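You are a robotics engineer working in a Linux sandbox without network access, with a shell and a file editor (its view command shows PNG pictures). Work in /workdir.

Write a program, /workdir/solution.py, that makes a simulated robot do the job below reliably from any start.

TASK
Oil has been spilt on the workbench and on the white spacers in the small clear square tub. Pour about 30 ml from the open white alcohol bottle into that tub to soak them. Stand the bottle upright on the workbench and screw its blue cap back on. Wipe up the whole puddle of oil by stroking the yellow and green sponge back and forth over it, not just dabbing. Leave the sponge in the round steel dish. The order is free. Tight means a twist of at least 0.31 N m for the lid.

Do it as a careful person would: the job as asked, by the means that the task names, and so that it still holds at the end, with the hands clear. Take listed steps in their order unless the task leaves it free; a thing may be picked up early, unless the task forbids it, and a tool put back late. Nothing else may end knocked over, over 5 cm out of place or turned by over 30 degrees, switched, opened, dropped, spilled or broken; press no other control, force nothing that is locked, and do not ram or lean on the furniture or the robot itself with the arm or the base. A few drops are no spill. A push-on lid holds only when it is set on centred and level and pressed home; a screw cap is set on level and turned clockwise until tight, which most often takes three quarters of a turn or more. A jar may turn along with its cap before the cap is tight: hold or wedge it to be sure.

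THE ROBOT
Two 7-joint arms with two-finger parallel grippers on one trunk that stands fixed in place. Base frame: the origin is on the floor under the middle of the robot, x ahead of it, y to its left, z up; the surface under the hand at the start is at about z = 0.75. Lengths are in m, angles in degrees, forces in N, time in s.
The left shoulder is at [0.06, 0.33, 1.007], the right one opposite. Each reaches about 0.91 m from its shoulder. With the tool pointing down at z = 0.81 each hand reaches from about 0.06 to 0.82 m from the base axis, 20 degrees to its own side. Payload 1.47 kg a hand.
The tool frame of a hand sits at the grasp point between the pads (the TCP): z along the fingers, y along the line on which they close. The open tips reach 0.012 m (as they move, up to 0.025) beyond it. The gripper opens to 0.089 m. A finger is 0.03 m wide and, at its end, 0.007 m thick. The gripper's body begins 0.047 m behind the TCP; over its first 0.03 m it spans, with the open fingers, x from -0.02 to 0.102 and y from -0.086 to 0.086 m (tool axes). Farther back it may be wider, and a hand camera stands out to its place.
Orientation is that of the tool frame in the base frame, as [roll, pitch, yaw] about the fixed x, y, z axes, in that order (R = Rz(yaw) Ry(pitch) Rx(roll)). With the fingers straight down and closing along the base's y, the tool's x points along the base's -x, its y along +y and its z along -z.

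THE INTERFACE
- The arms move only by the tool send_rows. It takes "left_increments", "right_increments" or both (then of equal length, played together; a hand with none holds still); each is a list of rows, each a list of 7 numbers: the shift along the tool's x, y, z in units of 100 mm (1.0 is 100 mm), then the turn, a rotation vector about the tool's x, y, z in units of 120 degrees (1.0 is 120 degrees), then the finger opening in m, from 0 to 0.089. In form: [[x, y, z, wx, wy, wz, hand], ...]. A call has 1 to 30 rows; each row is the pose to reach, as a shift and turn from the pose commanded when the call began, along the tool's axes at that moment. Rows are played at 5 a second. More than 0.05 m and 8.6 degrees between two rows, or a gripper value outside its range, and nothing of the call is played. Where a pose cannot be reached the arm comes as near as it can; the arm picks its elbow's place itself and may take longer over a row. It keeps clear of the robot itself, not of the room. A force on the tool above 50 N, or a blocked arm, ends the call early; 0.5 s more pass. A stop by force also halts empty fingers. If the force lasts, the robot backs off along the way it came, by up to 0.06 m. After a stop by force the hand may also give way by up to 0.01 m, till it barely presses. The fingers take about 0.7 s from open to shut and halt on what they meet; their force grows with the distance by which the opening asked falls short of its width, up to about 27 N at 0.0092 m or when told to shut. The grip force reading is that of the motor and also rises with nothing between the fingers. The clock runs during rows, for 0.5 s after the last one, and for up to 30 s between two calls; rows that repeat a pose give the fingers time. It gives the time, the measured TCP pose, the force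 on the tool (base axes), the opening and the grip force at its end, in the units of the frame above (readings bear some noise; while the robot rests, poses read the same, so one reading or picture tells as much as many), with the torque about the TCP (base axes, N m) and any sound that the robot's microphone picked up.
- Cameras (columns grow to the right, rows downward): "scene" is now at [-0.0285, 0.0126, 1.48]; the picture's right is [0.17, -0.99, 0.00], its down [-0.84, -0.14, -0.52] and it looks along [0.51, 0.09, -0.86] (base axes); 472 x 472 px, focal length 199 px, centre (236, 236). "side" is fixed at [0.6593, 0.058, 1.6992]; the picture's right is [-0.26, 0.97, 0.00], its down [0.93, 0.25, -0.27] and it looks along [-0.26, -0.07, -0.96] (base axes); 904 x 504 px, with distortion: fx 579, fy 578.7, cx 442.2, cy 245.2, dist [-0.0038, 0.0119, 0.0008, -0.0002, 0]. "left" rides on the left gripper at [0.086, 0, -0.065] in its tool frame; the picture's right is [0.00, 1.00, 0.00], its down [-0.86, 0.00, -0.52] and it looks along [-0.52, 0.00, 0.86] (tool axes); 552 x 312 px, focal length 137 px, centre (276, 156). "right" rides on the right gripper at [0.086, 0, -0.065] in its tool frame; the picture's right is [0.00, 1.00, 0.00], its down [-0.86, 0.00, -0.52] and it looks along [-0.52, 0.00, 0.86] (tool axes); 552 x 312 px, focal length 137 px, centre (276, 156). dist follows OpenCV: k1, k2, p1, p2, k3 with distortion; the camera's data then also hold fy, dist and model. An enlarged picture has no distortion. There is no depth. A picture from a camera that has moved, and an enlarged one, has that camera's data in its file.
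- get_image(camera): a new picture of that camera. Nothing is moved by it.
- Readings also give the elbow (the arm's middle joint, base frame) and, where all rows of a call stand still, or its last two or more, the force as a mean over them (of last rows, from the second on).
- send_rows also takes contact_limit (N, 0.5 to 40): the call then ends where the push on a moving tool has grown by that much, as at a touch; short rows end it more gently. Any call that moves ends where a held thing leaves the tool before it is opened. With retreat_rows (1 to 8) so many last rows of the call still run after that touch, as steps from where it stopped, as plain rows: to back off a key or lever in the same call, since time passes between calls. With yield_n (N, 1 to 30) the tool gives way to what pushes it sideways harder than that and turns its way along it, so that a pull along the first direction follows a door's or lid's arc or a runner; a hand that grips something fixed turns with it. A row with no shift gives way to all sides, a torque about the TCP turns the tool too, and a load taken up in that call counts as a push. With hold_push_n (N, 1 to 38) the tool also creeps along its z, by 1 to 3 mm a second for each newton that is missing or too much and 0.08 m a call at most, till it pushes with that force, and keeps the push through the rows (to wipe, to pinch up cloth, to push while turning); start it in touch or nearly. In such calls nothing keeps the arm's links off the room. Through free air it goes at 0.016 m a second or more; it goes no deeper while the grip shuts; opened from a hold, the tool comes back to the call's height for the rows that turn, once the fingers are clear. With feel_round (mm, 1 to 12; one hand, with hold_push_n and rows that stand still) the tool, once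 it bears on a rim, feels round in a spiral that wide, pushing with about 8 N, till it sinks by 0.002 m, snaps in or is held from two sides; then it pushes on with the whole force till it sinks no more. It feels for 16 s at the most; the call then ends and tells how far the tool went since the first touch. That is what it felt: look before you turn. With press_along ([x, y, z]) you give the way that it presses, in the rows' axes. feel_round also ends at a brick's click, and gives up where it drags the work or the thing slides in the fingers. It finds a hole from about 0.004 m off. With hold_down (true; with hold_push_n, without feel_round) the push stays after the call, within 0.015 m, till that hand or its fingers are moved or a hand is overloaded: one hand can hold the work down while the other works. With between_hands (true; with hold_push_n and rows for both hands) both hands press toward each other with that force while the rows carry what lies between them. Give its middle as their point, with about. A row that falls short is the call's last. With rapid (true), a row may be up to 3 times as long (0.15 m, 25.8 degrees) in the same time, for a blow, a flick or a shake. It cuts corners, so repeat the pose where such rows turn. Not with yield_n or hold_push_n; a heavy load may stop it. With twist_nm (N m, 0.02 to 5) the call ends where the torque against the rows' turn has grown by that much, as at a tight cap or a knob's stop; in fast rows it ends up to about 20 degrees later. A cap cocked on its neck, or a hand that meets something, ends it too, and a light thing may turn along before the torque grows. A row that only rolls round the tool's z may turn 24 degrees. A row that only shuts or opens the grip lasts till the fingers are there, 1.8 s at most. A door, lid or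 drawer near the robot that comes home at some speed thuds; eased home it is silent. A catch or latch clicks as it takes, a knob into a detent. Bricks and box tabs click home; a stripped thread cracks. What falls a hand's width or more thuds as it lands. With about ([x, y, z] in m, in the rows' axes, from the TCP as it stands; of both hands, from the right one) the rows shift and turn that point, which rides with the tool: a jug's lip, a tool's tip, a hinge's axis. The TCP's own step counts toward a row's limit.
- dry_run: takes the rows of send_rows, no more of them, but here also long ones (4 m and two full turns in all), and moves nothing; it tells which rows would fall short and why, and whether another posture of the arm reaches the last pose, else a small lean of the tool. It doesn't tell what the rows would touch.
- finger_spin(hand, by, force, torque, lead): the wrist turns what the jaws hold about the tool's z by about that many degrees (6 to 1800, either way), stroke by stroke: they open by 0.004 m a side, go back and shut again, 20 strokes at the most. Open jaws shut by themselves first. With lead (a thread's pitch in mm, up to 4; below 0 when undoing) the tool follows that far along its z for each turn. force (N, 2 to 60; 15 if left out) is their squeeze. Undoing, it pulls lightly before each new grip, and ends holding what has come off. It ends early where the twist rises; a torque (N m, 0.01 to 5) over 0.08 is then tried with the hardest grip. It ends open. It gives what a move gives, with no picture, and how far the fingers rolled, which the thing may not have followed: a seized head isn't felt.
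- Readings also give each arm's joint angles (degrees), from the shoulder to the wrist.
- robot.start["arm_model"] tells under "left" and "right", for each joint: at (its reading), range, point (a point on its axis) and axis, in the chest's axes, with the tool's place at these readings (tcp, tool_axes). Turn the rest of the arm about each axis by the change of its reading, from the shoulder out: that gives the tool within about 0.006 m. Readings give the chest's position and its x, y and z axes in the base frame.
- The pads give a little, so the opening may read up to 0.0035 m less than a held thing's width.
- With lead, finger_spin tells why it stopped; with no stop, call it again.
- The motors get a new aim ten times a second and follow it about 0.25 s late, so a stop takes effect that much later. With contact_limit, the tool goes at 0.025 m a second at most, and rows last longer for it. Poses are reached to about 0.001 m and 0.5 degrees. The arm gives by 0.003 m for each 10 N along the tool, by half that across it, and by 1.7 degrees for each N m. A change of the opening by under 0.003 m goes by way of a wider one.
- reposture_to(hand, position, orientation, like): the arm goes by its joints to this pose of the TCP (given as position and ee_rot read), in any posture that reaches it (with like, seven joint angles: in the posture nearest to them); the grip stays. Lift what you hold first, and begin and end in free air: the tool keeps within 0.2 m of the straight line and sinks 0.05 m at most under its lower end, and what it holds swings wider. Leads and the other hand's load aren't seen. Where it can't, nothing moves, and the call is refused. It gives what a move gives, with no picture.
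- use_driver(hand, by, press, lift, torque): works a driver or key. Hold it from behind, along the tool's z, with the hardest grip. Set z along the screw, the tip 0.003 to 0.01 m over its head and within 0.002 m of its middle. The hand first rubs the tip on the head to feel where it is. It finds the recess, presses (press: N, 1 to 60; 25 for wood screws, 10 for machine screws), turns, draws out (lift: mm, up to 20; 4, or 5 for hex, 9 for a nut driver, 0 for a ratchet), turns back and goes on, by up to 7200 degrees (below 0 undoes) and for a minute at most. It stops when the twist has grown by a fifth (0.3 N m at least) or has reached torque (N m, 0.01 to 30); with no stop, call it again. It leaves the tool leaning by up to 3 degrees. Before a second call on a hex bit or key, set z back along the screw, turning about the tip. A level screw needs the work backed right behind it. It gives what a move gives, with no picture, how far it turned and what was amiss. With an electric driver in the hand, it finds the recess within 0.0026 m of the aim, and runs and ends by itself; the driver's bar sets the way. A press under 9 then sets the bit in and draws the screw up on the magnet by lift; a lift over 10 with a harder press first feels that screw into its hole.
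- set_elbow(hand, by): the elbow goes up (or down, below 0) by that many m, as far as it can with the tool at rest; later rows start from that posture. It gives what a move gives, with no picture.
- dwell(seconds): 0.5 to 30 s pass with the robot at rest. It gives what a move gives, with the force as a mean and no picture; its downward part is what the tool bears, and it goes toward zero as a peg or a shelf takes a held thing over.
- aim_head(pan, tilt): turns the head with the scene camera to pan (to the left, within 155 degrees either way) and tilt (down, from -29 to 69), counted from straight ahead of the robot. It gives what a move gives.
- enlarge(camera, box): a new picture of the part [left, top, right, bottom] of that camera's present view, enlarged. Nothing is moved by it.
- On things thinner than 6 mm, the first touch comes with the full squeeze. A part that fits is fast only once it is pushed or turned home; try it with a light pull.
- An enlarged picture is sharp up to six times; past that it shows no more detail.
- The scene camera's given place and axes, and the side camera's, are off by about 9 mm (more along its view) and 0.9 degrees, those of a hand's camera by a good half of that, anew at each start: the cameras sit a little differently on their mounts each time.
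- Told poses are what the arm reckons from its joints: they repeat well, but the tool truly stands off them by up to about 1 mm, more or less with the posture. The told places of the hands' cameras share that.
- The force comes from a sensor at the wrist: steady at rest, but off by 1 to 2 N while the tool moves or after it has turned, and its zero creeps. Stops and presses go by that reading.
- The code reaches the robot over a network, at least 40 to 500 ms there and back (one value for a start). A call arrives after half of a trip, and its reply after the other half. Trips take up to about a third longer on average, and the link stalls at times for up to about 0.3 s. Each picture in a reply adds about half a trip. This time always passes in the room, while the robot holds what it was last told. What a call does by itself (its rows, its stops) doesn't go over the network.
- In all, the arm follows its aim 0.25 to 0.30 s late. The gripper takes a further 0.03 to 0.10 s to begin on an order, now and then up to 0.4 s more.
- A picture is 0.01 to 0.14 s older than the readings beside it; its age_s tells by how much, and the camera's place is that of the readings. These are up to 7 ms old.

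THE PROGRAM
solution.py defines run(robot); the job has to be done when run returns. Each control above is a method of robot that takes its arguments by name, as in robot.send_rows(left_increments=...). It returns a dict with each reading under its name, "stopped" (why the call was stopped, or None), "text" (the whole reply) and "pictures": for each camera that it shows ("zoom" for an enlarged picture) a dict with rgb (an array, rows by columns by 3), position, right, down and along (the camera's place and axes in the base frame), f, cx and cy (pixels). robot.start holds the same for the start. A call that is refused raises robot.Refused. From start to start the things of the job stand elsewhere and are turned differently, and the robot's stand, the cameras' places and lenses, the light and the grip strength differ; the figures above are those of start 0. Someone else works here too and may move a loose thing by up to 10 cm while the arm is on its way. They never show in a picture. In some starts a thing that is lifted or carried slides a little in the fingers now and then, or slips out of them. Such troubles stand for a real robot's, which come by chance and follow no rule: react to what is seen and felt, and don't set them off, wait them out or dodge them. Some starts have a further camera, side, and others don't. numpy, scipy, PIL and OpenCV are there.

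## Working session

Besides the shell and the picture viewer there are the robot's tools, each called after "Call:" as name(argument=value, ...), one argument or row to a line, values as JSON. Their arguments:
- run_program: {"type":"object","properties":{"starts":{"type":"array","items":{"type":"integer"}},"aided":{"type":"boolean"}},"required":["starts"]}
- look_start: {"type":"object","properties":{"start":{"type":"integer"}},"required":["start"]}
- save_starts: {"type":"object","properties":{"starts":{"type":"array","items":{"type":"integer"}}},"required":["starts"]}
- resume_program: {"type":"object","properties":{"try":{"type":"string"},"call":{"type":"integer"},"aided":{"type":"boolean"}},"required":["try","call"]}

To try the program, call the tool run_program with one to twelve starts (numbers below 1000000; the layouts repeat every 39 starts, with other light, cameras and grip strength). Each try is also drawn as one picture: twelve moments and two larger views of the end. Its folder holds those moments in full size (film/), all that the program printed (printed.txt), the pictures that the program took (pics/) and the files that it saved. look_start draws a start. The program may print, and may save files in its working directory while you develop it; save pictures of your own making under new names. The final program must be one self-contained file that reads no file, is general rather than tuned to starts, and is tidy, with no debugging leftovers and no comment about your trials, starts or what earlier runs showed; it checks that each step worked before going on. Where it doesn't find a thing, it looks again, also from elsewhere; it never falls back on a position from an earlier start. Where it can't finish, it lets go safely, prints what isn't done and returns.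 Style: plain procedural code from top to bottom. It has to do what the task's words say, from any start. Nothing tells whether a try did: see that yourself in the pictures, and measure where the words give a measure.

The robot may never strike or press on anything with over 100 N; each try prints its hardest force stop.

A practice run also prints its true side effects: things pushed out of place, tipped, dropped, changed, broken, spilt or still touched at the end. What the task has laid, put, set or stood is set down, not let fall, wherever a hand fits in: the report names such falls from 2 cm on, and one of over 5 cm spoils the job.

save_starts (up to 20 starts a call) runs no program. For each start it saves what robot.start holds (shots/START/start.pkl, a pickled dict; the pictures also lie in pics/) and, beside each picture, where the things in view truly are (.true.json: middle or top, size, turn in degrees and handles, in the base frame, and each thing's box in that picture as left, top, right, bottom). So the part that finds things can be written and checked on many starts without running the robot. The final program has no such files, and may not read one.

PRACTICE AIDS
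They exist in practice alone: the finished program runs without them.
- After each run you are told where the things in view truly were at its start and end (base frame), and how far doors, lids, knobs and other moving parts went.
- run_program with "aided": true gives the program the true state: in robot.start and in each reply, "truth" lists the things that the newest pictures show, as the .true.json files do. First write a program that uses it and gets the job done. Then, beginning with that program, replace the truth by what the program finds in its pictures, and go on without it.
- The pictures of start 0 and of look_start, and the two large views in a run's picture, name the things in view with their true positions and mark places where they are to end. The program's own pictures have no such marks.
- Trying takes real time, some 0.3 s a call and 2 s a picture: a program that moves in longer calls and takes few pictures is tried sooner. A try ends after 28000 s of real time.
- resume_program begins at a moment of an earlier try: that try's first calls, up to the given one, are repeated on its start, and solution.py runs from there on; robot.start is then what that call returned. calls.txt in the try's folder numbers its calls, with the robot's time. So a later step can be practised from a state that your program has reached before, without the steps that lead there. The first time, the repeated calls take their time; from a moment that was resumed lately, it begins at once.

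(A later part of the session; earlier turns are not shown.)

View /workdir/v/tubs.png

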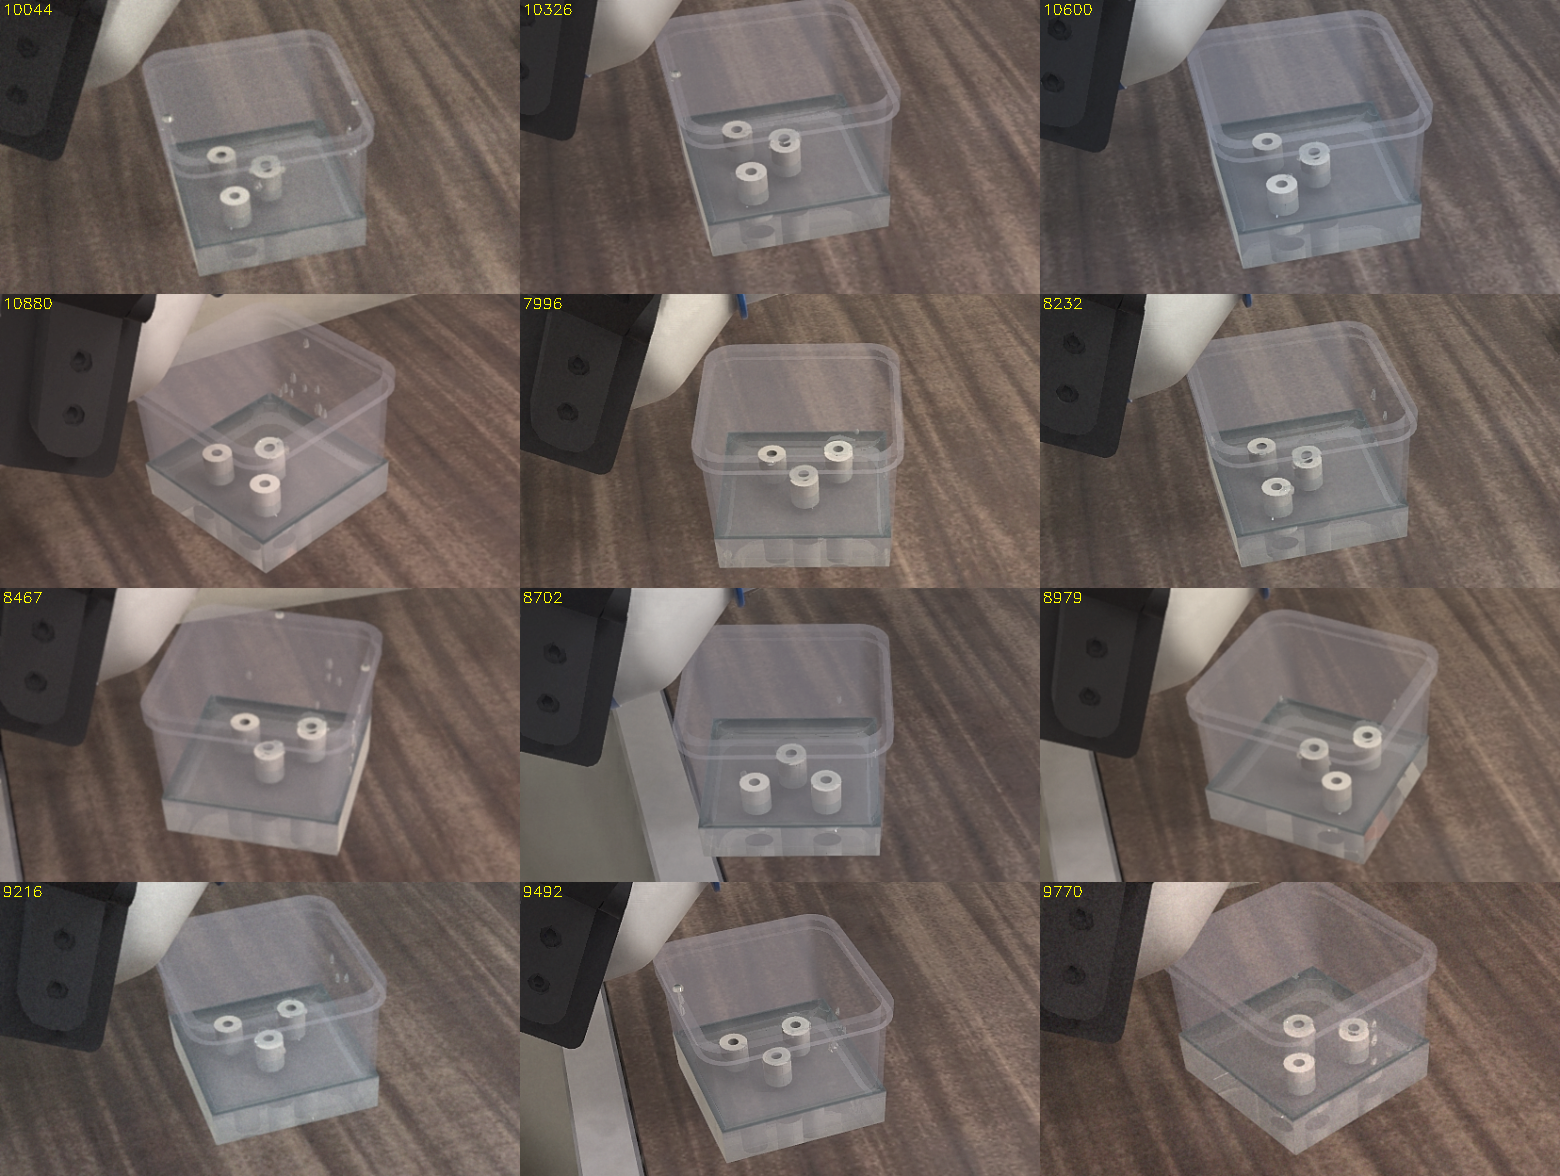

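View /workdir/v/ends.png

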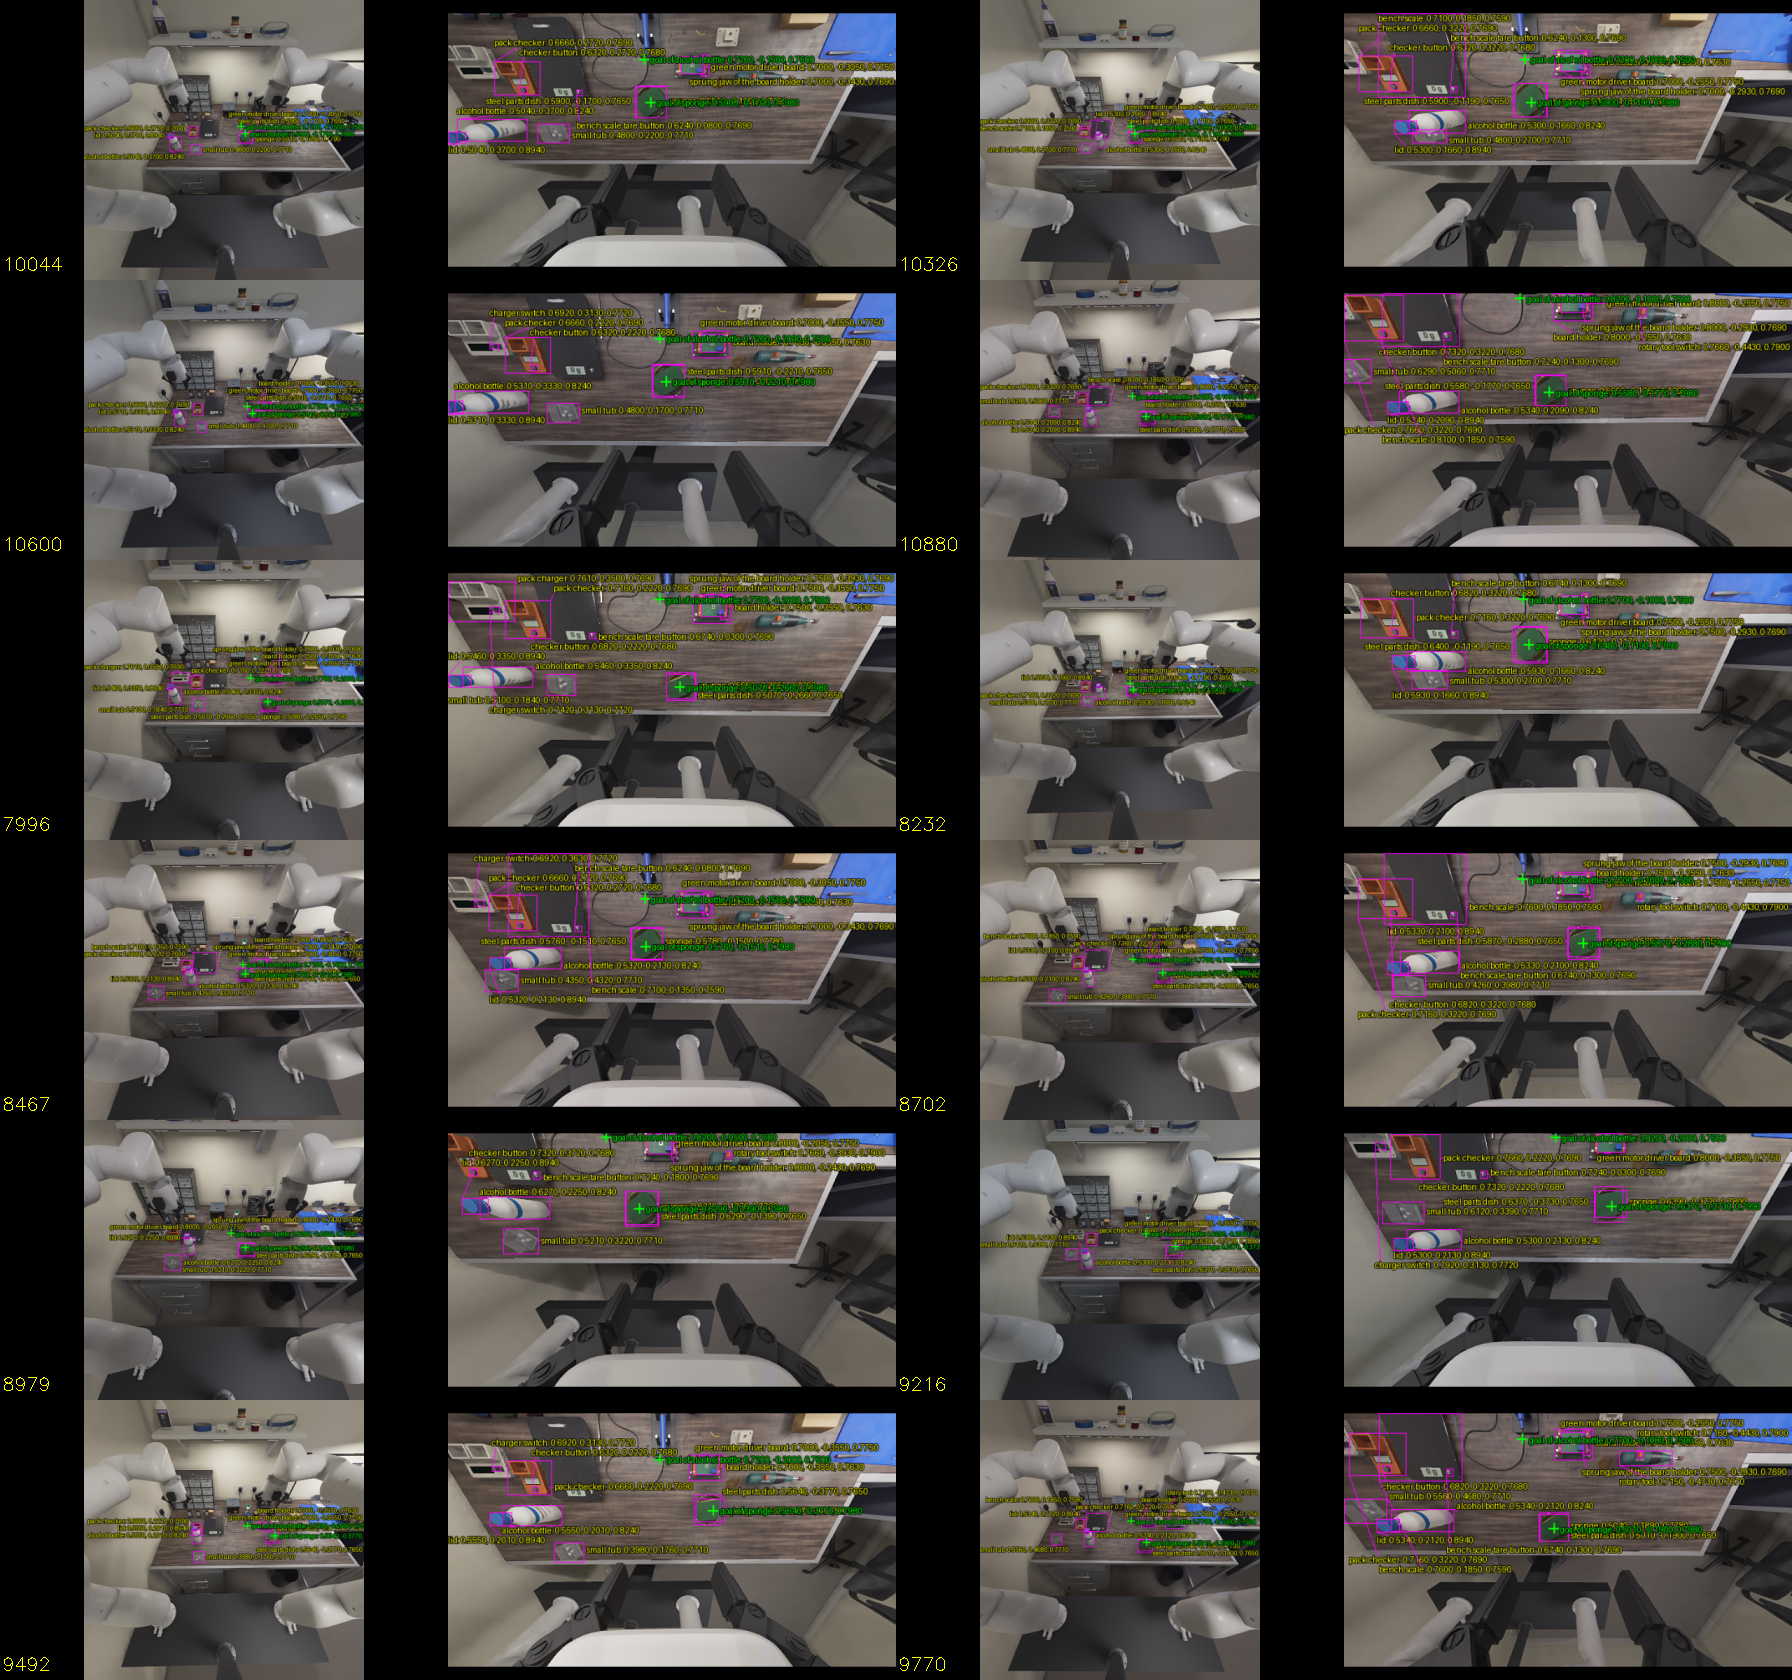

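```bash
cd /workdir; cmp solution.py runs/047_start7996/solution.py && echo same; python3 -m py_compile solution.py && echo compiles; grep -nE "open\(|pickle|truth|imwrite|\.save\(|print\(" solution.py
```

```text
same
compiles
1129:        print(f"Not done: {what} ({trouble}).")
```

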